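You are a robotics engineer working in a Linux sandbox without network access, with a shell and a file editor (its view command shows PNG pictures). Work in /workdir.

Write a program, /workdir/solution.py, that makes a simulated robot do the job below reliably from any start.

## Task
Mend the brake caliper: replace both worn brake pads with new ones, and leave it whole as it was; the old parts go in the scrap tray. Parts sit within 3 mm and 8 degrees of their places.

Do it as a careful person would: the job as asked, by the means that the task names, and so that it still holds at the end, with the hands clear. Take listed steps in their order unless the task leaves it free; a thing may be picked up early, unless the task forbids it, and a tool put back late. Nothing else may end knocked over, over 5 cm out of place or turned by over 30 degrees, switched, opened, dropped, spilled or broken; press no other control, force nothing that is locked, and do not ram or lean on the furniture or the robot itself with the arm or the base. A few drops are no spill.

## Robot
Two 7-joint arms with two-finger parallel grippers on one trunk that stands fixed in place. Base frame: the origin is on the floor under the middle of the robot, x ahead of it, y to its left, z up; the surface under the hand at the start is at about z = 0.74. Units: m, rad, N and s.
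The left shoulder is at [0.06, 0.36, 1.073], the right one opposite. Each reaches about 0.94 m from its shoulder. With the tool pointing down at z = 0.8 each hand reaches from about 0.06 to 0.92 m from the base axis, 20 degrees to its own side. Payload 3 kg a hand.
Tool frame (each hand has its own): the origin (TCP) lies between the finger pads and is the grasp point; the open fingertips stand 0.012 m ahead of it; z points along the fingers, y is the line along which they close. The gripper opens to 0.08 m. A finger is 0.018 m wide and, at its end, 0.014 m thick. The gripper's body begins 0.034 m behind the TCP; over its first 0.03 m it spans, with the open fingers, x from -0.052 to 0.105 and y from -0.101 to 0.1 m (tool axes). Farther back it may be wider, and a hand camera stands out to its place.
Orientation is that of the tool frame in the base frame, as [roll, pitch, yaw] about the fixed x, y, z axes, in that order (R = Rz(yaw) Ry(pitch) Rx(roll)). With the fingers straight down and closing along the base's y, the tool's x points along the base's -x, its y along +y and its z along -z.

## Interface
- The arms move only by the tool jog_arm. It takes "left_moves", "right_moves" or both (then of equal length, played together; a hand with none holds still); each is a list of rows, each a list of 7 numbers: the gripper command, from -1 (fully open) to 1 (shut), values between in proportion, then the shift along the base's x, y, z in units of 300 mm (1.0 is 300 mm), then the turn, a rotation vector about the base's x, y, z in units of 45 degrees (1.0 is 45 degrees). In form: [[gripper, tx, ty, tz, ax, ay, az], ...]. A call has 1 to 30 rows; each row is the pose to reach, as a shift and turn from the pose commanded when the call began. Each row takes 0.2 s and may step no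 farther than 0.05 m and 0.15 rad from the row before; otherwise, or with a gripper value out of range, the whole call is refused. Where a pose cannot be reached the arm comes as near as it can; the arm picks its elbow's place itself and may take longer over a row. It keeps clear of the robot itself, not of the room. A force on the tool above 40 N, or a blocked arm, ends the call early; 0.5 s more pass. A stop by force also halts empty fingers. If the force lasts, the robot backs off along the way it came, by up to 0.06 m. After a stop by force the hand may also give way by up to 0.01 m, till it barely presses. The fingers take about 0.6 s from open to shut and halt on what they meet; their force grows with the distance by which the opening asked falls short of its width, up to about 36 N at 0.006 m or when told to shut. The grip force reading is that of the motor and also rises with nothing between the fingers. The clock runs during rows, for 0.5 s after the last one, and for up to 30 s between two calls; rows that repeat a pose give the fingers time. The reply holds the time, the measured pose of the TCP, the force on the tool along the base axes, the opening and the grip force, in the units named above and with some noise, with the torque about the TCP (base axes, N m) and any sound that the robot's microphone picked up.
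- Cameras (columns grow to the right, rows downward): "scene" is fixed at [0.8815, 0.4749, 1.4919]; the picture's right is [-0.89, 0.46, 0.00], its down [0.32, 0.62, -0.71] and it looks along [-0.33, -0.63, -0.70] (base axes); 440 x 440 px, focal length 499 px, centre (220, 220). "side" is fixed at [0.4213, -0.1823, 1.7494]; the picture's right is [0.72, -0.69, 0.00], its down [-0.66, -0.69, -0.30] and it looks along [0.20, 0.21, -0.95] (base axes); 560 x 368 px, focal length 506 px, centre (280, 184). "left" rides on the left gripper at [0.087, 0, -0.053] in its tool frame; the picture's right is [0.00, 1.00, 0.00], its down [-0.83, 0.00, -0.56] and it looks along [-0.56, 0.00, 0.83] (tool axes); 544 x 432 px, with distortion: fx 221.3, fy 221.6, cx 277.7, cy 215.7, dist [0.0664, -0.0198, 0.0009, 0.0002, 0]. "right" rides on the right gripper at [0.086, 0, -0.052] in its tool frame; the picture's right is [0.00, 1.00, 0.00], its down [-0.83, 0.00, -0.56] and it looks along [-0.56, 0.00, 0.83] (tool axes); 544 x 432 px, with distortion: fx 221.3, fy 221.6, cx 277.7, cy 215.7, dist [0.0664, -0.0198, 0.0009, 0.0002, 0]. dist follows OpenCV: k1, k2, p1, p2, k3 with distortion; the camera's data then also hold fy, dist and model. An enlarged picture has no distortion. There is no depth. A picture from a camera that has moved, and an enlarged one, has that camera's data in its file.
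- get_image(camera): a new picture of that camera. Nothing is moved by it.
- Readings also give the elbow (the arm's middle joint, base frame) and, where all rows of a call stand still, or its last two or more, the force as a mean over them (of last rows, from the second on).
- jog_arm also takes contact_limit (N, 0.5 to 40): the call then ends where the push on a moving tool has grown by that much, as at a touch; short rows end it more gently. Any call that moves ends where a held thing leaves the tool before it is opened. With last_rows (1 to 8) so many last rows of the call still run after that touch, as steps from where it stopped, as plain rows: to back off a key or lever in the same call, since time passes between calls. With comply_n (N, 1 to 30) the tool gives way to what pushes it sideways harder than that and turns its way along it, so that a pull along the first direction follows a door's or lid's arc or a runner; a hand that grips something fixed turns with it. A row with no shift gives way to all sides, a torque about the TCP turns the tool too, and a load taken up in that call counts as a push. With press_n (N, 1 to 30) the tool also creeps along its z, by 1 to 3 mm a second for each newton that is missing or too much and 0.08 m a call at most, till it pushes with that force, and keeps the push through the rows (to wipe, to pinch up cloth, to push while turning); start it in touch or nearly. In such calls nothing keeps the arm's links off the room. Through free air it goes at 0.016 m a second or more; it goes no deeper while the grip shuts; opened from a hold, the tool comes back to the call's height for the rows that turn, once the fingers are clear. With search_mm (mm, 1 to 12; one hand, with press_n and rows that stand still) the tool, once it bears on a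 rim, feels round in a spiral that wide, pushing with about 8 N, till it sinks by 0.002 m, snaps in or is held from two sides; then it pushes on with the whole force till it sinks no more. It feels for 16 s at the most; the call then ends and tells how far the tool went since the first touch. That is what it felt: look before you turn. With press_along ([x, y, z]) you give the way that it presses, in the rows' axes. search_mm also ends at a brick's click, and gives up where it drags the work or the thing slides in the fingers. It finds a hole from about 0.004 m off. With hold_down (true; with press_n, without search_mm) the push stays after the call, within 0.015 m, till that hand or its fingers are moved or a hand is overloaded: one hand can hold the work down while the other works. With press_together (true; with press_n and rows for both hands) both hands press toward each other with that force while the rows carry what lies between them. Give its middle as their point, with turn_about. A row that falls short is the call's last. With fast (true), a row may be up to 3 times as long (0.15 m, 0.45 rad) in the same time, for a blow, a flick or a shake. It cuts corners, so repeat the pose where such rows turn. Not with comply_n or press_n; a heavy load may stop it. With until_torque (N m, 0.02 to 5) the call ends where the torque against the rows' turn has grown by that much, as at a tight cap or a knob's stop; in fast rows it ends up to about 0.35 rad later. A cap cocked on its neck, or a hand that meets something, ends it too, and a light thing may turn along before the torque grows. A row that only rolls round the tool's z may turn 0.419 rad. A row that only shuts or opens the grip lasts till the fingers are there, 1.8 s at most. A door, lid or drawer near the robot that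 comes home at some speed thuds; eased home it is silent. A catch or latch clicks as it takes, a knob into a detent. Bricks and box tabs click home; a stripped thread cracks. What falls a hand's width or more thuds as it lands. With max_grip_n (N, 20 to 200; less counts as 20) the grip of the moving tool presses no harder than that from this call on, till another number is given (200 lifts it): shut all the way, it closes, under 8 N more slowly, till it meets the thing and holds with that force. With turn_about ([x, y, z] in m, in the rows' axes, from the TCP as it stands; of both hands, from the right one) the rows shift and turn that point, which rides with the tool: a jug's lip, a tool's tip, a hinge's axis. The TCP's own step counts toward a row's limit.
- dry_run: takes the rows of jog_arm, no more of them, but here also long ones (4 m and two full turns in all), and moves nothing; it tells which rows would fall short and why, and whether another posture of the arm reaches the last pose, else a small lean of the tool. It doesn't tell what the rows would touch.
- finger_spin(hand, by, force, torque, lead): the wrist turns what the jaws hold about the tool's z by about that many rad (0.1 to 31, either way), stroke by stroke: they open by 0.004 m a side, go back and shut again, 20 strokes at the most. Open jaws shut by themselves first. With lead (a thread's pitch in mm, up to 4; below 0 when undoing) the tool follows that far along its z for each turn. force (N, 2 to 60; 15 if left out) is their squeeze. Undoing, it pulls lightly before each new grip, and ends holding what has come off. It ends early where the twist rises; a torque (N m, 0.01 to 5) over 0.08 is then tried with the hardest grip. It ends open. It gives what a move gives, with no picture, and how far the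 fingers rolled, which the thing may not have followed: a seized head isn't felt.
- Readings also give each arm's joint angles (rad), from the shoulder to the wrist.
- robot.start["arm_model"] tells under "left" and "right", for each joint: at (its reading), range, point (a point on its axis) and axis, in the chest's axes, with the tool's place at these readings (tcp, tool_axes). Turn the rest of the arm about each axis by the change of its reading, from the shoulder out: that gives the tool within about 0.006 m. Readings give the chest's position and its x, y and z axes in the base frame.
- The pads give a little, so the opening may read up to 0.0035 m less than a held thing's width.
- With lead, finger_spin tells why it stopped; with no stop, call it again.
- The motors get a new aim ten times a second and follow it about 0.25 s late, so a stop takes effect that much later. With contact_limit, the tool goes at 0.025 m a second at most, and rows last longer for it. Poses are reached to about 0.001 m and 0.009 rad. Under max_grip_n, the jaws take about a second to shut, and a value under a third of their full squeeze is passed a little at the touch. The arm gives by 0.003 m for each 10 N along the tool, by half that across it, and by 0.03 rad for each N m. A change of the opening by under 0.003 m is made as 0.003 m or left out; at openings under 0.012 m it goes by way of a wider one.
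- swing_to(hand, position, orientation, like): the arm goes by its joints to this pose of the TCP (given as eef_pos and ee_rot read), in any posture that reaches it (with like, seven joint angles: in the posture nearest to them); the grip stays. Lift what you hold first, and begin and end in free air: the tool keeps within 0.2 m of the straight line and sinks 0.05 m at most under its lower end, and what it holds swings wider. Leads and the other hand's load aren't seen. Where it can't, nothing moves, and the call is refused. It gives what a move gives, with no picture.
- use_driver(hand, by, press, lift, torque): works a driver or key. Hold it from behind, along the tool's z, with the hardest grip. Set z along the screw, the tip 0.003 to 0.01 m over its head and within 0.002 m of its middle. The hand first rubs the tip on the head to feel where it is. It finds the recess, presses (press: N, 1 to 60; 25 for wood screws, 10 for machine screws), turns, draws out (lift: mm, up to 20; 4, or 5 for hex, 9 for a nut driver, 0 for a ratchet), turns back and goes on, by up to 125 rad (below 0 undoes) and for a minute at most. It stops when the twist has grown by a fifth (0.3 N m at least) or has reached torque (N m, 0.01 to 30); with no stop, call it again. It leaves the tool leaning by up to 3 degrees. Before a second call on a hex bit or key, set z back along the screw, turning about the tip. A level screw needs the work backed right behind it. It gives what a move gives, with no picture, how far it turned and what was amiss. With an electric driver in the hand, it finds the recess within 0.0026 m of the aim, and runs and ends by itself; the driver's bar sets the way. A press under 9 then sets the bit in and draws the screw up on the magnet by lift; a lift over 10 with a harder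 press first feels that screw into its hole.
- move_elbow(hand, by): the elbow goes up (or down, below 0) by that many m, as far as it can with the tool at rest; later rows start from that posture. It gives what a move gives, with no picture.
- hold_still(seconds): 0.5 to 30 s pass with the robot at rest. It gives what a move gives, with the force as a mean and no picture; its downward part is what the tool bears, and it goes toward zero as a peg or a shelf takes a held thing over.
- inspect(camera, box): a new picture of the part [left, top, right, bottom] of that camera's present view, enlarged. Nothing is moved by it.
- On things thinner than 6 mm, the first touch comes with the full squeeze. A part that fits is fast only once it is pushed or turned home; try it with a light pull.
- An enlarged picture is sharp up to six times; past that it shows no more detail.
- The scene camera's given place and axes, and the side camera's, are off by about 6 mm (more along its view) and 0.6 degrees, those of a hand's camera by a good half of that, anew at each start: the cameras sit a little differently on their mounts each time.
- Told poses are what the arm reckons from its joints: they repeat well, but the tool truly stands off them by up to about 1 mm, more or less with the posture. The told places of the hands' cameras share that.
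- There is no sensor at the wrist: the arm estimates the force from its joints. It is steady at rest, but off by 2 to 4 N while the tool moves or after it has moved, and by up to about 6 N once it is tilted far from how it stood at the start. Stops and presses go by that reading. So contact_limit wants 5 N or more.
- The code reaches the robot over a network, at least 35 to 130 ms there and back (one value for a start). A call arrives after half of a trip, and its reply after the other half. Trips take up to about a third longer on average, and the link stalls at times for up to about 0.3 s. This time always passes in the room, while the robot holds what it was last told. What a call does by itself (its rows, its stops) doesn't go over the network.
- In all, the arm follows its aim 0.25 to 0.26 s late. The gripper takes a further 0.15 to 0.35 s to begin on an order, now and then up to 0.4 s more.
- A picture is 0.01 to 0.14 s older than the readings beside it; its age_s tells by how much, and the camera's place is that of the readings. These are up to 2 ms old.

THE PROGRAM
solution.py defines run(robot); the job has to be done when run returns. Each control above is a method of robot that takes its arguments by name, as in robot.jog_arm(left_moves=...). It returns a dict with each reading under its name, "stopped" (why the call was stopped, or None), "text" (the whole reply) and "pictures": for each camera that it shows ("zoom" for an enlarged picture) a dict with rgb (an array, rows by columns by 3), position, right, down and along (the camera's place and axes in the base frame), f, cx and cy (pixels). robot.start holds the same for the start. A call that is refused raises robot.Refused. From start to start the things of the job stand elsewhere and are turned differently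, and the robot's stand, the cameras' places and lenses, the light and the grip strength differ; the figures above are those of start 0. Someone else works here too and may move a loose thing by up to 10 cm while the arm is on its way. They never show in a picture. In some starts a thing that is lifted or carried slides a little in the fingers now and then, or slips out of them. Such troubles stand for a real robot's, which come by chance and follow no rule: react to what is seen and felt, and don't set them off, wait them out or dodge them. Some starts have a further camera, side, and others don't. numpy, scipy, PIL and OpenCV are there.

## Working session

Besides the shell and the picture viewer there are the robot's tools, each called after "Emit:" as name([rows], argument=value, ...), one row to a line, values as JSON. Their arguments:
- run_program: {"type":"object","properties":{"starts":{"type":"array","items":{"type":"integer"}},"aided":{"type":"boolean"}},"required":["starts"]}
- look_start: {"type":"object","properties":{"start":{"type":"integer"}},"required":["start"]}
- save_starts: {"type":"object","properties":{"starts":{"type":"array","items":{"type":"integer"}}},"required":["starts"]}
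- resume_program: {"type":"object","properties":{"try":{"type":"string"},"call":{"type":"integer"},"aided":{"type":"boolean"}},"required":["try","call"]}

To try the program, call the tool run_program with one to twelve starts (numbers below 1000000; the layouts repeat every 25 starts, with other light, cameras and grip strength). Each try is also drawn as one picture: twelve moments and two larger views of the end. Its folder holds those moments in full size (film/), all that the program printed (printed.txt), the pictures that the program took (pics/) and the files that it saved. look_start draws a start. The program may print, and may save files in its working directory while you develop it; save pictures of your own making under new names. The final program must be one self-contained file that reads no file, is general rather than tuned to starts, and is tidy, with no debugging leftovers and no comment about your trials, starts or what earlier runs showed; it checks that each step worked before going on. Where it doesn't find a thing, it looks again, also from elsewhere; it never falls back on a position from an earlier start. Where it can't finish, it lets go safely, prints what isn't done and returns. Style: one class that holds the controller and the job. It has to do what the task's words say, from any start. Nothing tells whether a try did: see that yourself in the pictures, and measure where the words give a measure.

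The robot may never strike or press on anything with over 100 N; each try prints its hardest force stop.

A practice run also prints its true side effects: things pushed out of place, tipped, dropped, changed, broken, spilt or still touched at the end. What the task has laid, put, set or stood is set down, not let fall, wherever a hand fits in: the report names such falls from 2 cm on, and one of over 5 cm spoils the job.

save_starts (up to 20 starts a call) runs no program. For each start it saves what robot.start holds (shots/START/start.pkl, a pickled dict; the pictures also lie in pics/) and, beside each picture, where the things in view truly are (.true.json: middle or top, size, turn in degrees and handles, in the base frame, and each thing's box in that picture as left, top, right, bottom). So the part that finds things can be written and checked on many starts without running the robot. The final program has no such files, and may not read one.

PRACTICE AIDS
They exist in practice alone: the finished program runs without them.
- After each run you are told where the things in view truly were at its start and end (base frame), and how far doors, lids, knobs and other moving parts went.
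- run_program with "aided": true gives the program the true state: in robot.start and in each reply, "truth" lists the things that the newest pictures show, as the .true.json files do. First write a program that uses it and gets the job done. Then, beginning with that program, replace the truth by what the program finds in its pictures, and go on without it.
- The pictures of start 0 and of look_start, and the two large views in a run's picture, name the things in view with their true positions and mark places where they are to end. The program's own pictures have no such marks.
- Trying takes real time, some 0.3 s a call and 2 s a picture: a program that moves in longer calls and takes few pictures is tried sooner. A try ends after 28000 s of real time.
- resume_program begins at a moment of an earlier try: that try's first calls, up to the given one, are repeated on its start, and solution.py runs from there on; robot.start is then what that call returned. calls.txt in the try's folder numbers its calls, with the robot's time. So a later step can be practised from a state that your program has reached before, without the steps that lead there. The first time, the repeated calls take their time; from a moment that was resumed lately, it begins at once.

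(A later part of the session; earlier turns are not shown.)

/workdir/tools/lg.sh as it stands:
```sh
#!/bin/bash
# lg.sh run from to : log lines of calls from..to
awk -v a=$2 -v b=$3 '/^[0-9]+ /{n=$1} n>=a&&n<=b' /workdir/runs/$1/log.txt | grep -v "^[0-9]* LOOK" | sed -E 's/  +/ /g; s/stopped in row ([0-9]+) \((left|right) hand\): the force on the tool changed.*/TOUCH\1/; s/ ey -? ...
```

```bash
cd /workdir; tools/lg.sh 040_start151 235 440 200 | grep -v "fit v.* recognise" | cut -c1-190 | head -230
```

```text
235 attempt/grasp/approach l t 312.4 [ 730.8 190. 818.9 0.2 -10.5 -179.8] F [-2.2 1.3 0.2] w 37.7 g 0 
236 attempt/grasp l t 314.1 [ 728.1 190.9 800.6 -0. -11. -179.8] F [-1.1 0.9 -0.2] w 37.7 g 0 
237 attempt/grasp l t 315.3 [ 728. 190.9 800.5 -0. -11. -179.8] F [-1.3 1. -0.2] w 19.7 g 40 
238 attempt/grasp l t 316.4 [ 728. 190.9 800.5 -0. -11. -179.8] F [-1.3 0.9 -0.2] w 19.7 g 40 
239 attempt/withdraw/shift l t 318.8 [ 730.2 190.9 859.7 -0. -11. -179.7] F [-1.8 -0.3 -1.1] w 19.7 g 40 
240 attempt/fit_pad/slide_in/line_up/travel/glide l t 319.9 [ 730.7 190.3 894.2 0. -11. -179.8] F [ 0.6 -0.2 -6.1] w 19.7 g 40 
241 attempt/fit_pad/slide_in/line_up/travel/glide l t 321.1 [ 629.4 191.3 893.7 0. -10.9 -179.7] F [ 0.8 -1.5 -2.7] w 19.7 g 40 
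242 attempt/fit_pad/slide_in/line_up/travel/glide/mind_elbow l t 322.4 [ 629.8 189.6 894.1 0. -10.9 -179.8] F [-0.9 -1.1 -2.3] w 19.7 g 40 left hand out of reach, approached as far as the ar
243 attempt/fit_pad/slide_in/line_up/travel/glide l t 324.2 [ 630.4 143.4 894.8 -2. -5.8 -137.5] F [-0.9 0.7 -3.2] w 19.7 g 40 
244 attempt/fit_pad/slide_in/line_up/travel/glide l t 325.9 [ 630.1 120.6 893.9 -1.8 -3. -116.5] F [ 0.1 0.3 -2.9] w 29.6 g 0 heard: thud
245 attempt/fit_pad/slide_in/line_up/travel/glide l t 327.1 [ 630.1 120.6 893.9 -1.8 -3. -116.5] F [ 0. 0.4 -2.8] w 0.0 g 31 
SLIP far new pad
PRINT far new pad: left the tool (emulated)
246 recover/let_go/open_to l t 329.2 [ 630.1 120.6 893.9 -1.8 -3. -116.5] F [ 0.1 0.4 -2.8] w 29.9 g 0 
247 recover/let_go l t 330.2 [ 631.4 122. 923.5 -1.8 -3. -116.5] F [-1.8 0.7 -2.3] w 29.9 g 0 
248 attempt/use/stand_by/travel/glide r t 331.0 [ 449.8 -348.9 1038.8 0.1 0.2 -0.3] F [ 0. -2. -1.3] w 31.9 g 0 
250 attempt/find/travel/glide l t 332.0 [ 631.3 121.9 928.4 -1.8 -3. -116.5] F [-0.7 0.8 -3.2] w 29.9 g 0 
251 attempt/find/travel/glide l t 335.9 [591.1 123.2 928.6 -0.1 -0.1 0.1] F [-0.6 -0.8 -1.1] w 29.9 g 0 
 T new brake pad (0.651, 0.163, 0.744) -40.0 90
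255 attempt/find/examine/travel/glide l t 368.3 [672. 161.3 852.9 -0.1 -0.1 -0.1] F [-1.1 0. -2.3] w 60.9 g 0 
256 attempt/find/examine/travel/glide l t 369.7 [672.2 161. 832.9 -0.1 -0.1 -0.1] F [-1.5 1.2 -0.5] w 60.9 g 0 
 fit v30 best_within NEW_PAD 0.73 [ 656.4 170.2 747.6 136.3 89. -173.4] d [ 0.8 -1.1 -0. 0.1 0.4 -0.2]
 fit v30 best_within NEW_PAD 0.07 [655.8 176.3 748.8 10.6 86.1 80.5] d [ -8.7 -9.4 0.2 0.1 -3.7 -22.6]
 fit v30 best_within NEW_PAD 0.15 [672.4 161.1 748.7 1.9 85.6 10.3] d [ 0.4 1.3 0.2 -0.1 -5.1 -0.1]
 fit v30 best_within NEW_PAD 0.73 [656.4 170.2 747.7 126.6 88.4 176.9] d [ 0.8 -1.1 0.1 0.7 0.6 -0.2]
 fit v30 best_within NEW_PAD 0.29 [657.6 170.2 746. 0.4 62.9 68.7] d [-13.6 -11.2 -7.3 -0.4 -26.9 -24.3]
 fit v30 best_within NEW_PAD 0.24 [659.4 174. 738.6 -64. 86.6 -31.2] d [-9.6 11. -9.3 -3.3 -2.1 24.4]
259 attempt/grasp/travel/glide l t 379.8 [672. 160.9 853.1 -0.1 -0.1 -0.1] F [-2.1 0.4 -3.2] w 60.9 g 0 
260 attempt/grasp/travel/glide l t 381.8 [650.9 162.2 852.4 0.1 -0.1 45.2] F [ 0. -0.6 -0.8] w 60.9 g 0 
261 attempt/grasp/travel/glide l t 384.9 [650.5 161.5 791.1 0.2 -0.1 44.9] F [0. 0.6 0.1] w 60.9 g 0 
262 attempt/grasp/approach l t 385.8 [651.2 161.6 776.9 0.1 -0.1 45. ] F [-1.3 -0.4 -2.2] w 60.9 g 0 
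263 attempt/grasp/approach l t 386.6 [651. 161.7 773.7 0.1 -0.1 44.9] F [-1.2 -0.7 -0.5] w 60.9 g 0 
264 attempt/grasp/approach l t 387.5 [649.5 162.2 769.2 -0.1 0.3 45. ] F [-0.7 -1.8 1.2] w 60.9 g 0 
265 attempt/grasp l t 389.2 [650.9 162.1 751.8 0. -0.1 44.8] F [-4.5 0.5 2.7] w 60.9 g 0 
266 attempt/grasp l t 391.0 [651.4 162.2 751.9 0.1 -0. 44.9] F [-3.5 1. 2.4] w 43.2 g 40 
267 attempt/grasp l t 392.0 [651.4 162.2 751.9 0.1 -0. 44.9] F [-3.4 1. 2.4] w 43.2 g 40 
268 attempt/grasp/shift l t 393.8 [651.2 162.8 761.4 0. -0. 44.9] F [-0.9 -0.8 -3.8] w 43.2 g 40 
269 attempt/withdraw/shift l t 396.3 [650.8 162.5 820.7 0. -0. 44.9] F [-0.9 -1. -3.7] w 43.2 g 40 
270 attempt/tow/travel/glide l t 397.3 [650.6 162.7 852.3 0. -0. 44.9] F [-0.9 0.1 -2.2] w 43.2 g 40 
271 attempt/tow/travel/glide l t 398.1 [629.9 162.7 852.7 0. -0.1 44.8] F [ 0.4 -0.2 -2.9] w 43.2 g 40 
272 attempt/tow/travel/glide l t 400.2 [549.1 40.3 852.7 -0.1 0.7 0.2] F [-1.5 -0.2 -1.9] w 43.2 g 40 
273 attempt/tow/travel/glide l t 401.6 [549.9 40.5 787.6 -0.1 0.5 0.3] F [-2. 0.4 -1.9] w 43.2 g 40 
274 attempt/tow l t 404.7 [549.5 40.2 752. 0. 0.5 0.3] F [-0.7 -0.4 0. ] w 43.2 g 40 
275 attempt/tow/let_go/open_to l t 406.3 [549.5 40.2 752.2 0. 0.5 0.3] F [-0.7 -0.5 0.6] w 55.1 g 0 
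276 attempt/tow/let_go l t 407.8 [550.1 40.2 800.5 0. 0.5 0.3] F [-2.2 0. -2.9] w 55.1 g 0 
278 attempt/find/examine/travel/glide l t 409.1 [549.6 40.3 852.6 0. 0.5 0.3] F [-1.5 -0.2 -3. ] w 58.3 g 0 
279 attempt/find/examine/travel/glide l t 410.4 [559.9 41.4 852.9 -0.3 12.5 1.5] F [-3. 0. -1.8] w 58.3 g 0 
280 attempt/find/examine/travel/glide l t 411.5 [569.8 42.2 853.4 -0.2 24.2 2.7] F [-1.9 0.6 -2.8] w 58.3 g 0 
281 attempt/find/examine/travel/glide l t 412.5 [580.1 43.5 853.6 -0.2 36.3 4. ] F [-1.6 0.2 -0.9] w 58.3 g 0 
282 attempt/find/examine/travel/glide l t 413.7 [590.1 45. 852.3 1.1 48. 6.4] F [-2.9 -0.7 -2.4] w 58.3 g 0 
283 attempt/find/examine/travel/glide l t 417.0 [590.8 45.1 785.8 1. 48. 6.4] F [-0.7 0.8 -1.8] w 58.3 g 0 
 T new brake pad (0.55, 0.04, 0.744) -89.0 90
 fit v31 best_within NEW_PAD 0.87 [558.6 40.2 747. 140.9 89.3 142.5] d [-0.3 -1.3 -0.8 -0.3 -0.7 -4.1]
 fit v31 best_within NEW_PAD 0.08 [556.3 48.7 747.8 105.7 88.6 153.7] d [-12.5 -7. -0. 0. -0.1 0.3]
 fit v31 best_within NEW_PAD 0.12 [ 562.8 36.9 747.1 -171.6 88. 173.2] d [-8.2 6.6 -0.1 -0. 0.6 21.2]
 fit v31 best_within NEW_PAD 0.87 [ 558.5 40.2 746.8 -179.8 89.2 -178.3] d [-0.3 -1.3 -0.9 -0.7 -0.5 -4.1]
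 fit v31 best_within NEW_PAD 0.26 [561.2 37.3 744.8 18. 64.3 48.2] d [-16. -14.6 -8. 7.2 -24.8 -19.3]
 fit v31 best_within NEW_PAD 0.29 [ 558.8 43.1 747.7 -169.5 83.9 173.6] d [-15.1 9.6 1.4 -0.8 4.7 19.4]
286 attempt/grasp/travel/glide l t 428.8 [584. 40.4 780.6 0.8 47.5 2.1] F [-0.9 0.1 -1.2] w 58.3 g 0 
287 attempt/grasp/approach l t 429.7 [573.7 40.7 771.1 0.8 47.5 2.2] F [-1.2 -0.4 -2. ] w 58.3 g 0 
288 attempt/grasp/approach l t 430.5 [571.2 40.3 769. 0.8 47.5 2.2] F [-1.2 -0.5 -2.9] w 58.3 g 0 
289 attempt/grasp/approach l t 431.4 [568. 40.1 766.1 0.8 47.5 2.2] F [-1. 0.5 -3.2] w 58.3 g 0 
290 attempt/grasp l t 433.0 [555.2 40.2 753.9 0. 47.6 1.6] F [-0.1 0.3 -2.4] w 58.3 g 0 
291 attempt/grasp l t 434.9 [555.1 40.2 753.9 0. 47.6 1.6] F [-0.9 0.8 -1.9] w 43.5 g 19 
292 attempt/grasp l t 435.9 [555.1 40.2 753.9 0. 47.6 1.6] F [-1. 0.8 -1.9] w 43.5 g 19 
293 attempt/withdraw/shift l t 438.3 [554.6 40.2 813.8 0. 47.6 1.6] F [-3.1 -0.6 -5.3] w 43.5 g 19 
 T new brake pad (0.549, 0.04, 0.804) -89.0 90
 fit v32 measure_grip NEW_PAD 0.82 [558.3 40.1 806.5 135.7 89.3 137.2] d [-0.7 0.1 -0.2 0. -0.1 0. ]
295 attempt/straighten/swing/travel/glide l t 440.1 [554.4 40.3 873.1 0. 47.6 1.6] F [-1. 0.7 -4.8] w 43.5 g 18 
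296 attempt/straighten/swing/travel/glide l t 441.6 [554.8 39.5 871.9 -9.3 36.6 -26.3] F [-1.2 0.1 -4.1] w 43.5 g 18 
297 attempt/straighten/swing/travel/glide l t 443.0 [555.2 39.8 873. -10.9 23.5 -48.2] F [-1.8 0.4 -2. ] w 43.5 g 19 
298 attempt/straighten/swing/travel/glide l t 444.4 [555.6 40.1 872.7 -7.6 10.8 -68.3] F [-1.3 -1.2 -1.6] w 43.5 g 19 
299 attempt/straighten/swing/travel/glide l t 445.9 [555.5 40.3 872.7 0.4 0.1 -88.9] F [-1.4 0.1 -1.1] w 43.5 g 19 
300 attempt/straighten/swing/travel/glide l t 447.3 [ 555.6 40.2 872.8 -7. -9.9 -110.1] F [-0.9 1. -1.6] w 43.5 g 19 
301 attempt/straighten/swing/travel/glide l t 448.7 [ 556.2 40. 872.6 -9.8 -21.3 -131.1] F [-1.1 -0.1 -2.2] w 43.5 g 18 
302 attempt/straighten/swing/travel/glide l t 450.2 [ 556.7 39.9 873. -7.9 -33.4 -153.1] F [-1.4 0.7 -1.9] w 43.5 g 19 
303 attempt/straighten/swing/travel/glide l t 451.6 [ 556.4 40. 873.2 -0.2 -43.2 -179.6] F [-2.2 -0.8 -2.3] w 43.5 g 19 
304 attempt/straighten/swing/travel/glide l t 453.1 [ 556.3 39.8 813.8 -0.2 -43.2 -179.5] F [-2.8 -0.8 -3.2] w 43.5 g 19 
305 attempt/straighten/swing/lower l t 454.1 [ 556.6 40. 782.6 -0.2 -43.1 -179.5] F [-3. -0.7 -2. ] w 43.5 g 19 
306 attempt/straighten/swing/lower l t 456.2 [ 557.9 40.1 772.6 -0.1 -43.2 -179.6] F [-1.2 0.4 -0.2] w 43.5 g 19 TOUCH6
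307 attempt/straighten/swing l t 457.1 [557.1 39.4 773.2 0.3 -39.1 179.6] F [-3.2 -1.2 2. ] w 43.5 g 18 
308 attempt/straighten/swing l t 457.9 [ 558.9 39.5 773.8 0.2 -34.7 -179.9] F [-4.2 -3.1 3.2] w 43.5 g 19 
309 attempt/straighten/swing l t 458.7 [ 561.2 39.5 774. 0.3 -30.1 -179.9] F [-5.2 -1. 2.6] w 43.5 g 19 
310 attempt/straighten/swing l t 459.6 [563.1 40.1 774.5 0.2 -25.2 179.9] F [-4.6 -1.1 4.3] w 43.5 g 19 
311 attempt/straighten/swing l t 460.4 [564. 40.1 774.7 0.2 -20.6 179.8] F [-3.7 -0.7 6.2] w 43.5 g 20 
312 attempt/straighten/shift l t 461.9 [564.7 40. 796.6 0.1 -20.6 179.9] F [-2.3 -1. -2.1] w 43.5 g 18 
 T new brake pad (0.555, 0.04, 0.79) 90.0 1
 fit v33 measure_grip NEW_PAD 0.65 [ 557.7 38.8 799.9 -0.4 2.4 -179.5] d [-4.1 -0. -1.9 0.5 23. -0.1]
 fit v34 measure_grip NEW_PAD 0.83 [ 557.3 38.7 799.3 -0. 1.4 -179.7] d [-0.1 0.1 0.8 -0.2 -1. 0.3]
315 attempt/straighten/swing/travel/glide l t 463.6 [564.4 40.7 804.4 -0.1 -29.1 180. ] F [-1.4 1.5 -2.3] w 43.5 g 19 
316 attempt/straighten/swing/travel/glide l t 464.7 [564.2 40.8 812.8 0.2 -37.6 179.9] F [-1.1 -0.3 -3.8] w 43.5 g 19 
317 attempt/straighten/swing/lower l t 465.7 [563.7 40.2 780.8 0.2 -37.6 179.9] F [-1.9 -0.1 -3.1] w 43.5 g 19 
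318 attempt/straighten/swing/lower l t 467.9 [564.7 40.4 771.6 0.2 -37.6 179.9] F [-2.9 -1.3 -1.1] w 43.5 g 19 TOUCH6
319 attempt/straighten/swing l t 468.7 [565.2 39.6 772.2 -0.1 -34.2 180. ] F [-2.8 2. 4.6] w 43.5 g 19 
320 attempt/straighten/swing l t 469.6 [ 565.2 39.9 772.6 -0. -31.1 -179.5] F [-2.8 -0.4 3.6] w 43.5 g 19 
321 attempt/straighten/swing l t 470.4 [ 565.9 40.2 773.1 -0. -27.6 -179.8] F [-3.1 -0.9 4.6] w 43.5 g 19 
322 attempt/straighten/swing l t 471.2 [ 566.2 40.1 773.3 -0. -24.3 -179.7] F [-2.7 -2.1 1.5] w 43.5 g 19 
323 attempt/straighten/swing l t 472.1 [ 566.6 39.8 773.4 -0.1 -20.7 -179.7] F [-1.7 -0.1 3. ] w 43.5 g 19 
324 attempt/straighten/shift l t 473.5 [ 565.7 39.9 796. -0.2 -20.6 -179.6] F [-2.3 0.3 -4.3] w 43.5 g 19 
 T new brake pad (0.556, 0.04, 0.791) 90.0 18
 fit v35 measure_grip NEW_PAD 0.82 [ 560.5 38.7 798.9 -0.2 -16.9 -179.8] d [-0.9 0. -0.7 -0.1 3.8 0.5]
327 attempt/set_aside/travel/glide l t 475.7 [ 566.6 40.3 877.6 -0.3 -20.6 -179.6] F [-2.4 0.7 -2.4] w 43.5 g 18 
328 attempt/set_aside/travel/glide l t 477.7 [ 582. 77.4 878.4 -4.4 -10.1 -133.8] F [-2. 0.1 -1.3] w 43.5 g 19 
329 attempt/set_aside/travel/glide l t 479.9 [597.3 114.8 877.5 0.1 -0.1 -89.6] F [-1.3 0.1 -2.1] w 43.5 g 18 
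330 attempt/set_aside/travel/glide l t 483.2 [629.1 188.9 878.2 0.2 -3.9 -0. ] F [-3.1 -2.4 -3.2] w 43.5 g 19 
331 attempt/set_aside/travel/glide l t 484.5 [719.7 189.9 877.9 -0.3 -3.6 0.6] F [-1.4 0.4 -2.3] w 43.5 g 19 
332 attempt/set_aside/travel/glide l t 487.7 [719.2 190.1 814.6 -0.2 -3.7 0.6] F [-1.2 -0.2 -0.9] w 43.5 g 19 
 T new brake pad (0.727, 0.189, 0.807) -90.0 1
 fit v36 measure_grip NEW_PAD 0.75 [724.1 190. 815.9 -0.3 -0.3 0.5] d [ 0.4 0. -0.1 -0. -0.3 -0.1]
335 attempt/set_aside/lower l t 489.0 [719.5 189.9 807.9 -0.2 -3.7 0.6] F [0.6 0.5 0.7] w 43.5 g 19 
336 attempt/set_aside/lower l t 491.6 [719.5 190.8 793.4 -0.2 -3.7 0.6] F [-2.9 -0.5 0.6] w 43.5 g 19 TOUCH10
337 attempt/set_aside/lower l t 492.5 [720.2 189.1 807. -0.1 -3.2 0. ] F [-1.1 -2. -1.5] w 43.5 g 19 
338 attempt/set_aside/lower l t 495.3 [720.9 190.3 794.3 0.5 -3.3 0.1] F [-1. 1.5 -0.7] w 43.5 g 19 TOUCH11
339 attempt/set_aside/lower l t 496.1 [718. 189. 806.6 -0. -3.1 0.1] F [-0.2 0.3 -2.9] w 43.5 g 19 
340 attempt/set_aside/lower l t 499.7 [719.5 190.9 783.9 0.2 -3.4 0.3] F [-0.1 1.4 -0.8] w 43.5 g 19 TOUCH14
341 attempt/set_aside/let_go/open_to l t 501.5 [718.9 188.8 783.4 -0.3 -3.2 0.3] F [-1. -0.3 -1.7] w 59.4 g 0 
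342 attempt/set_aside/let_go l t 503.0 [715.7 188.4 831.4 -0.3 -3.2 0.3] F [ 0.5 -0.2 -2.1] w 59.4 g 0 
 T new brake pad (0.73, 0.19, 0.776) -90.0 7
 fit v37 best_within RACKED_PAD 0.66 [728.3 190.6 785.5 0.1 4.3 0.3] d [1.9 0.6 0.8 0.1 4.3 0.1]
 fit v37 best_within RACKED_PAD 0.08 [723.9 198.8 787.6 -41.7 0.2 -2.7] d [ -2. -11.2 -0.1 0.3 0.2 -3. ]
 fit v37 best_within RACKED_PAD 0.10 [715.9 181.3 787. 42. -0.5 4.8] d [-10.2 11.3 -0.6 -0. -0.5 4.6]
 fit v37 best_within RACKED_PAD 0.68 [728.3 190.7 785.4 0.1 5.4 0.4] d [1.7 0.6 0.8 0.1 5.4 0.1]
 fit v37 best_within RACKED_PAD 0.17 [707.7 196.9 778. -31.9 -28. 5.1] d [-12.4 -11. -9.7 10.1 -28. 4.9]
 fit v37 best_within RACKED_PAD 0.20 [704.6 178.6 780.7 32.4 -29.6 -5.8] d [-15.3 6.6 -6.8 -9.6 -29.6 -6.1]
345 attempt/find/examine/travel/glide l t 514.0 [715.5 188.5 852.6 -0.3 -3.3 0.3] F [-2.2 -0.1 -3.5] w 39.4 g 0 
346 attempt/find/examine/travel/glide l t 517.2 [726.7 188.9 853.2 -0.4 0.1 -90.1] F [-1.7 -0.5 -2. ] w 39.4 g 0 
347 attempt/find/examine/travel/glide l t 520.5 [ 738.5 188.4 852.5 -0.6 -12. -179.6] F [-0.7 0.7 -2.9] w 39.4 g 0 
348 attempt/find/examine/travel/glide l t 521.4 [ 738.7 188.6 847.9 -0.6 -12. -179.7] F [-3.4 -1.6 -0.5] w 39.4 g 0 
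 fit v38 best_within RACKED_PAD 0.67 [728.8 189. 785.1 -0.2 6.4 0.2] d [ 0.1 -1.7 -0.3 -0.3 2.1 -0.1]
351 attempt/grasp/travel/glide l t 522.9 [ 738.9 187.3 839.3 -0.3 -14. -179.8] F [-2.6 0.5 -2. ] w 39.4 g 0 
352 attempt/grasp/approach l t 523.8 [ 736.1 186.5 825.8 -0.3 -13.9 -179.8] F [-0.9 -0.8 0.1] w 39.4 g 0 
353 attempt/grasp/approach l t 524.6 [ 735.9 188.8 821.9 0.1 -14.6 -179.8] F [-0.8 -0.3 -0.6] w 39.4 g 0 
354 attempt/grasp/approach l t 525.5 [ 734.9 189.2 817.9 0.1 -14.5 -179.8] F [-1. -0.8 -0.4] w 39.4 g 0 
355 attempt/grasp l t 527.1 [ 730.5 189.6 799.9 0. -14.6 -179.8] F [-0.3 -0.7 0.1] w 39.4 g 0 
356 attempt/grasp l t 528.4 [ 730.6 190.1 799.9 -0.2 -14.6 -179.8] F [-0.4 0.8 -1. ] w 19.7 g 40 
357 attempt/grasp l t 529.4 [ 730.5 190.1 799.9 -0.2 -14.6 -179.8] F [-0.5 0.8 -1. ] w 19.7 g 40 
358 attempt/withdraw/shift l t 531.8 [ 737.1 188.8 859.6 0.1 -14.6 -179.9] F [-1.5 -1. -3. ] w 19.7 g 40 
359 attempt/fit_pad/slide_in/line_up/travel/glide l t 532.9 [ 737.2 189.3 892.2 0. -14.6 -179.8] F [-0.3 -1.6 -3.1] w 19.7 g 40 
360 attempt/fit_pad/slide_in/line_up/travel/glide l t 534.2 [628.3 189.5 893. 0.4 -14.4 180. ] F [-1.7 -0.1 -2.4] w 19.7 g 40 
361 attempt/fit_pad/slide_in/line_up/travel/glide/mind_elbow l t 535.6 [628.4 188.6 893.2 0.4 -14.4 180. ] F [-1.4 -0.9 -2.8] w 19.7 g 40 left hand out of reach, approached as far as the arm
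362 attempt/fit_pad/slide_in/line_up/travel/glide l t 536.4 [630. 192. 893. 0.8 -14.5 179.9] F [-1.6 -2. -2.3] w 19.7 g 40 
363 attempt/fit_pad/slide_in/line_up/travel/glide l t 538.4 [ 630.2 140.9 893.2 -2.7 -7.2 -134.7] F [-2.6 -0.9 -1.1] w 19.7 g 40 
364 attempt/fit_pad/slide_in/line_up/travel/glide l t 540.5 [631. 90.1 893.3 -0. 0.1 -89.8] F [-1.5 0.8 -1.9] w 19.7 g 40 
365 attempt/fit_pad/slide_in/line_up/travel/glide l t 543.6 [630.7 -4.5 893.4 -0. -7.4 -4.2] F [-2.6 1.8 -1.8] w 0.0 g 31 stopped in row 13 (left hand): the held thing left the tool; the com
PRINT far new pad: stopped in row 13 (left hand): the held thing left the tool; the commanded pose is now the measured one
366 recover/let_go/open_to l t 545.4 [630.9 -4.5 893.6 -0. -7.4 -4.3] F [-1.6 1.7 -2.7] w 29.9 g 0 
367 recover/let_go l t 546.5 [627.2 -4.3 922.8 -0. -7.4 -4.3] F [-0.6 0.2 -1.3] w 29.9 g 0 
369 attempt/find/travel/glide l t 547.4 [626.9 -4.5 928.5 -0. -7.4 -4.3] F [-2.9 -0.6 -3.7] w 29.9 g 0 
370 attempt/find/travel/glide l t 548.5 [590.1 -3.9 928.2 0.1 -0.2 -0.1] F [-1.1 0.1 -0.7] w 29.9 g 0 
 T new brake pad (0.564, 0.027, 0.744) 74.0 90
374 attempt/find/examine/travel/glide l t 580.1 [591.2 25.4 852.6 -0. -0.2 -0.1] F [-1. 0.1 -0.4] w 58.0 g 0 
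375 attempt/find/examine/travel/glide l t 581.6 [591.4 26.1 832.7 0.1 -0.2 -0.1] F [-3.3 -0.2 1. ] w 58.0 g 0 
 fit v40 best_within NEW_PAD 0.75 [ 555. 29.6 747.6 16.7 89.4 -179.2] d [-0.4 -0.3 0.1 -0.1 -0.9 0. ]
 fit v40 best_within NEW_PAD 0.09 [ 554.6 21.3 748.6 4.4 84.1 -145.7] d [-12. -6.3 0. 0. -6. 3.8]
 fit v40 best_within NEW_PAD 0.11 [559.4 36.1 748.2 -1.1 85.4 120.1] d [-12.5 5.5 -0. -0. -5. -0.9]
 fit v40 best_within NEW_PAD 0.75 [554.9 29.6 747.6 -4.9 89.4 159.3] d [-0.4 -0.2 0.2 -0.3 -1. 0.1]
 fit v40 best_within NEW_PAD 0.26 [ 553.6 31.9 745.7 35.1 66.8 -139.1] d [-14.3 -11.1 -5.5 13.4 -18.9 -22.6]
 fit v40 best_within NEW_PAD 0.23 [ 552.9 26.7 741.8 35.8 73.7 -178.9] d [-15.9 11.3 -8.2 9.8 -13.6 22.1]
378 attempt/grasp/travel/glide l t 591.2 [591.3 26. 852.2 0.1 -0.2 -0.1] F [-3. -1.5 -1.7] w 58.0 g 0 
379 attempt/grasp/travel/glide l t 592.2 [564.3 26.5 853.1 0.1 -0.2 -14.9] F [ 1. -0.8 -1.6] w 58.0 g 0 
380 attempt/grasp/travel/glide l t 595.3 [563.9 26.8 791.4 0.1 -0.2 -14.7] F [ 0.8 -0.3 0.5] w 58.0 g 0 
381 attempt/grasp/approach l t 596.2 [563.7 26.3 777.1 0.1 -0.1 -14.7] F [-2.5 -0.4 -1.4] w 58.0 g 0 
382 attempt/grasp/approach l t 597.0 [564.4 27.4 773.8 0.1 -0.2 -15.2] F [-2.3 -0.6 -1.3] w 58.0 g 0 
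383 attempt/grasp/approach l t 597.9 [564.2 27. 769.1 0.1 -0.2 -15.2] F [-2.8 -0.5 -1.2] w 58.0 g 0 
384 attempt/grasp l t 599.5 [564.3 26.9 751.7 0. 0.3 -15.3] F [-3.8 1.3 3.1] w 58.0 g 0 
385 attempt/grasp l t 601.3 [564. 26.8 751.9 0.1 0.2 -14.8] F [-1.5 0.1 2.6] w 43.2 g 40 
386 attempt/grasp l t 602.3 [564. 26.8 751.9 0.1 0.2 -14.8] F [-1.5 0. 2.6] w 43.2 g 40 
387 attempt/grasp/shift l t 603.9 [564. 27. 760.8 0.1 0.2 -14.9] F [-0.3 1.5 -4.1] w 43.2 g 40 
388 attempt/withdraw/shift l t 606.4 [563.7 27.2 820.8 0.1 0.2 -14.9] F [-0.2 -0.8 -3.9] w 43.2 g 40 
389 attempt/tow/travel/glide l t 607.5 [563.9 27.1 852.4 0.1 0.2 -14.9] F [-2. -1.1 -4.3] w 43.2 g 40 
390 attempt/tow/travel/glide l t 610.3 [556.1 33.1 853.2 0.1 0.1 -97.1] F [-1.1 -0.7 -0.6] w 43.2 g 40 
391 attempt/tow/travel/glide l t 613.2 [ 548.9 39.5 853.1 0.1 -0.6 -179.5] F [ 0. 0. -2.4] w 43.2 g 40 
392 attempt/tow/travel/glide l t 614.6 [549. 40.1 788. 0.2 -0.5 180. ] F [-1.4 0.6 0.3] w 43.2 g 40 
393 attempt/tow l t 617.7 [ 549.6 39.8 752.4 0.2 -0.5 -179.9] F [-0.3 -0.5 -1.9] w 43.2 g 40 
394 attempt/tow/let_go/open_to l t 619.5 [549.7 39.8 752.4 0.2 -0.5 180. ] F [-0.2 -0.4 -1.4] w 55.1 g 0 
395 attempt/tow/let_go l t 620.9 [549.2 39.8 799.7 0.2 -0.5 180. ] F [-2.3 -1.3 -1.6] w 55.1 g 0 
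397 attempt/find/examine/travel/glide l t 622.3 [ 549.7 40.5 852.6 0.2 -0.5 -179.9] F [-1.3 -0.1 -1.7] w 58.3 g 0 
398 attempt/find/examine/travel/glide l t 625.4 [570.2 39.6 852.9 0. -0.1 -90.1] F [-2. -1.3 -2.5] w 58.3 g 0 
399 attempt/find/examine/travel/glide l t 626.8 [574.9 39. 853.1 -7.1 10.6 -70. ] F [-3.4 0.6 -0.6] w 58.3 g 0 
400 attempt/find/examine/travel/glide l t 628.2 [579.6 38.5 853.1 -10.5 23.3 -49.6] F [-1.6 0. -2.1] w 58.3 g 0 
401 attempt/find/examine/travel/glide l t 629.7 [584.6 38.3 853.3 -8.6 36. -27.8] F [-3.5 -2. -2.2] w 58.3 g 0 
402 attempt/find/examine/travel/glide l t 631.1 [590.2 38.4 853.1 0.2 47.1 -0.9] F [-2.6 -0.6 -3.1] w 58.3 g 0 
403 attempt/find/examine/travel/glide l t 634.4 [590.4 38.6 786.3 0. 47.1 -1.2] F [-2.1 -1.1 -1.5] w 58.3 g 0 
 T new brake pad (0.549, 0.04, 0.744) -91.0 90
 fit v41 best_within NEW_PAD 0.87 [557.9 40. 747.4 168.4 89.7 167.9] d [-1.1 0.5 -0.5 0. 0.1 0.4]
 fit v41 best_within NEW_PAD 0.05 [555.9 48.6 747.9 121.6 89.8 168.1] d [-11.9 -5.1 -0.1 0. -0. 5.5]
 fit v41 best_within NEW_PAD 0.07 [ 562.6 37.7 747.8 -172.1 88.7 165. ] d [-11.1 10. 0.1 -0.1 1.1 20. ]
 fit v41 best_within NEW_PAD 0.87 [557.9 40. 747.3 166.1 89.5 165.6] d [-1.1 0.5 -0.6 0.1 0.2 0.4]
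 fit v41 best_within NEW_PAD 0.29 [ 558.6 37. 746.2 -150.4 69.5 -130.3] d [-16. -10. 1.8 -10.6 17.6 -22.6]
 fit v41 best_within NEW_PAD 0.30 [558.8 42.6 745.7 2.1 76.3 -15.5] d [-16.5 10.1 -5.1 0.6 -13.9 25.3]
406 attempt/grasp/travel/glide l t 645.8 [583. 39.2 781.8 0. 47. -0.7] F [-1. 1.6 -1.3] w 58.3 g 0 
407 attempt/grasp/approach l t 646.6 [572.7 39.8 771.3 -0. 47.1 -0.7] F [-1.8 0.1 -1.1] w 58.3 g 0 
408 attempt/grasp/approach l t 647.5 [570.9 39.3 769.9 0.2 47.5 -0.6] F [-1.9 -0.4 0. ] w 58.3 g 0 
409 attempt/grasp/approach l t 648.3 [567.3 40.3 765.6 0.2 47.5 -0. ] F [-0.4 0.4 -1.6] w 58.3 g 0 
410 attempt/grasp l t 650.0 [553.6 39.7 754.3 -0. 47. -0.2] F [-2. -0.2 -0.1] w 58.3 g 0 
411 attempt/grasp l t 651.6 [553.9 39.4 754.3 0. 47.1 -0.7] F [-1.5 -1.6 2.5] w 43.5 g 18 
412 attempt/grasp l t 652.6 [553.9 39.4 754.3 0. 47.1 -0.7] F [-1.4 -1.7 2.4] w 43.5 g 19 
413 attempt/withdraw/shift l t 655.1 [553.8 40. 813.4 0. 47.1 -0.7] F [-1.5 -0.5 -4.9] w 43.5 g 18 
 T new brake pad (0.549, 0.039, 0.804) -91.0 90
 fit v42 measure_grip NEW_PAD 0.81 [ 557.6 39.9 806.2 -156.7 89.5 -157.5] d [-0.4 -0.6 0.2 -0.1 0.1 0.4]
415 attempt/straighten/swing/travel/glide l t 656.9 [553.5 40.1 872.5 0.1 47.1 -0.7] F [-1.5 0. -5.6] w 43.5 g 18 
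416 attempt/straighten/swing/travel/glide l t 658.3 [553.8 40. 872.5 -8.8 36. -27.5] F [-2.3 -0.2 -3.7] w 43.5 g 18 
417 attempt/straighten/swing/travel/glide l t 659.8 [554.4 39.9 873.3 -10.7 23. -49.6] F [-1.8 -0.5 -2.7] w 43.5 g 18 
418 attempt/straighten/swing/travel/glide l t 661.2 [554.7 39.6 873.1 -7.2 10.9 -69.6] F [-2.7 -0.6 -2. ] w 43.5 g 18 
419 attempt/straighten/swing/travel/glide l t 662.7 [554.8 39.7 872.9 0.2 -0.3 -90.1] F [-2. 1.4 -1.2] w 43.5 g 18 
420 attempt/straighten/swing/travel/glide l t 664.1 [ 555.7 39.5 873.1 -6.9 -10.1 -110.5] F [-2.8 -0.7 -2.3] w 43.5 g 18 
421 attempt/straighten/swing/travel/glide l t 665.5 [ 555.9 39.9 873.6 -9.6 -21.6 -131.4] F [-1.3 -1.3 -2.8] w 43.5 g 18 
422 attempt/straighten/swing/travel/glide l t 667.0 [ 556.5 39.7 872.7 -8.1 -33.6 -153.2] F [ 0.9 -0.8 -4.6] w 43.5 g 18 
423 attempt/straighten/swing/travel/glide l t 668.4 [ 556.2 40.1 872.6 0.1 -43.8 -179.8] F [-1.1 -0.3 -3.5] w 43.5 g 18 
424 attempt/straighten/swing/travel/glide l t 669.9 [ 556.5 39.6 813.9 0.2 -43.8 -179.8] F [-0.3 -0.9 -2.2] w 43.5 g 19 
425 attempt/straighten/swing/lower l t 670.9 [ 557. 40.2 783.4 0.1 -43.8 -179.7] F [-2. 1.3 -1.4] w 43.5 g 18 
426 attempt/straighten/swing/lower l t 673.1 [ 557.6 39.7 772.8 -0. -43.7 -179.7] F [ 0.1 -1. -0.7] w 43.5 g 18 TOUCH6
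427 attempt/straighten/swing l t 673.9 [ 557.6 39.8 773.2 0.1 -39.6 -179.8] F [-3.8 -0.9 3.8] w 43.5 g 18 
428 attempt/straighten/swing l t 674.8 [ 558.4 39.7 773.8 0.2 -35. -179.8] F [-5.1 -1.8 3.2] w 43.5 g 19 
429 attempt/straighten/swing l t 675.6 [ 561.4 39.7 774.2 0.4 -30.2 -179.9] F [-3.8 0.4 2.2] w 43.5 g 19 
430 attempt/straighten/swing l t 676.4 [ 562.7 39.8 774.5 0.2 -25.3 -179.9] F [-2.7 -1.7 3. ] w 43.5 g 18 
431 attempt/straighten/swing l t 677.4 [ 564.6 39.9 774.7 0.3 -20.6 -179.9] F [-4.6 -0.3 5.7] w 43.5 g 18 
432 attempt/straighten/shift l t 678.8 [ 564.3 40.6 796.6 0.3 -20.7 -179.9] F [-1.5 0.2 -2.3] w 43.5 g 18 
 fit v43 measure_grip NEW_PAD 0.65 [ 557. 38.8 799.8 0.2 2.2 -180. ] d [-4.7 -0. -1.6 0.2 23. -0.1]
434 abandon/withdraw/shift l t 681.6 [ 562.5 40.7 856.8 0.3 -20.6 -179.9] F [-1.6 -1.2 -2.3] w 43.5 g 18 
435 abandon/travel/glide l t 682.6 [ 562.5 40.6 876.6 0.3 -20.6 -179.9] F [-0.8 0.5 -2. ] w 43.5 g 18 
436 abandon/travel/glide l t 684.7 [ 567.6 50.4 875.9 -4.2 -10.3 -134.2] F [-1. -1. -1.9] w 43.5 g 19 
437 abandon/travel/glide l t 686.7 [573.7 61.1 876.2 -0.1 -0.3 -90.1] F [-2.1 -0.8 -1.6] w 43.5 g 18 
438 abandon/travel/glide l t 688.8 [579.6 72.9 876. -0.2 -0.1 -37.2] F [-2.5 -1.2 -0.5] w 33.9 g 0 heard: thud | stopped in row 8 (left hand): the held thing left the tool; the commanded pos
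Traceback (most recent call last):
 File "/workdir/dev/wrap.py", line 57, in run
 if tweak: tweak(job,spy)
 ~~~~~^^^^^^^^^
 File "/workdir/dev/drops.py", line 61, in tweak
 T(spy).work()
```

```bash
cd /workdir; for r in 040_start153 040_start160 040_start151 040_start158; do echo == $r; grep -n -B3 "^PRINT" runs/$r/log.txt | grep -v "LOOK\|fit v\|SLIP\|^--" | sed -E 's/  +/ /g' | cut -c1-230 | grep -B2 "stopped in row" ; done
```

```text
== 040_start153
557-318 attempt/find/examine/travel/glide l t 469.7 [558.5 139.5 855.4 0. -11.4 -0.5] F [-1.5 -0.8 -1. ] w 37.5 g 0 ey 0.32 
558-319 attempt/find/examine/travel/glide l t 472.8 [570.5 138.9 856.1 -0.1 -0.3 -90.3] F [-1.4 -3.3 -1.2] w 37.5 g 0 ey 0.37 
559-320 attempt/find/examine/travel/glide l t 476.6 [ 579. 136.8 856.7 -0.6 -2. -168.5] F [-1.7 -0.1 -1.5] w 37.5 g 0 ey 0.40 the left forearm leant on something, up to 27 N | stopped in row 12 (left hand): the arm was blocked; th
560:PRINT far new pad: stopped in row 12 (left hand): the arm was blocked; the commanded pose is now the measured one
== 040_start160
446-257 attempt/tow/travel/glide l t 384.2 [ 402.3 90.3 862.2 0.1 0.5 -179.7] F [-0.2 2.4 -0.4] w 43.4 g 34 ey 0.34 
447-258 attempt/tow/travel/glide l t 385.8 [401.7 90.3 792.4 0.1 0.5 179.9] F [-1.6 2.7 0.3] w 43.4 g 35 ey 0.34 
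448-259 attempt/tow l t 387.4 [402.1 90.1 777.5 0.2 0.4 179.9] F [-0.4 1.6 2.3] w 33.3 g 0 ey 0.33 stopped in row 6 (left hand): the held thing left the tool; the commanded pose is now the measured one
449:PRINT far new pad: stopped in row 6 (left hand): the held thing left the tool; the commanded pose is now the measured one
== 040_start151
44-35 attempt/set_aside/travel/glide r t 41.6 [629.2 -9.3 859.2 0.1 0.7 0. ] F [-1.9 -0.5 -0.8] w 61.5 g 41 ey -0.25 
45-36 attempt/set_aside/travel/glide r t 43.1 [629.4 -9.2 802.7 0.1 0.6 0. ] F [ 0.8 -1.6 -0.8] w 61.5 g 40 ey -0.24 
46-37 attempt/set_aside/travel/glide r t 46.0 [ 567.2 -380. 802.5 0.1 0.7 0. ] F [ 0.9 -1.8 -1.7] w 17.4 g 0 ey -0.38 stopped in row 10 (right hand): the held thing left the tool; the commanded pose is now the measured one
47:PRINT dust cover: stopped in row 10 (right hand): the held thing left the tool; the commanded pose is now the measured one
--
519-363 attempt/fit_pad/slide_in/line_up/travel/glide l t 538.4 [ 630.2 140.9 893.2 -2.7 -7.2 -134.7] F [-2.6 -0.9 -1.1] w 19.7 g 40 ey 0.32 
520-364 attempt/fit_pad/slide_in/line_up/travel/glide l t 540.5 [631. 90.1 893.3 -0. 0.1 -89.8] F [-1.5 0.8 -1.9] w 19.7 g 40 ey 0.28 
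521-365 attempt/fit_pad/slide_in/line_up/travel/glide l t 543.6 [630.7 -4.5 893.4 -0. -7.4 -4.2] F [-2.6 1.8 -1.8] w 0.0 g 31 ey 0.21 stopped in row 13 (left hand): the held thing left the tool; the commanded pose is now the measu
522:PRINT far new pad: stopped in row 13 (left hand): the held thing left the tool; the commanded pose is now the measured one
== 040_start158
```

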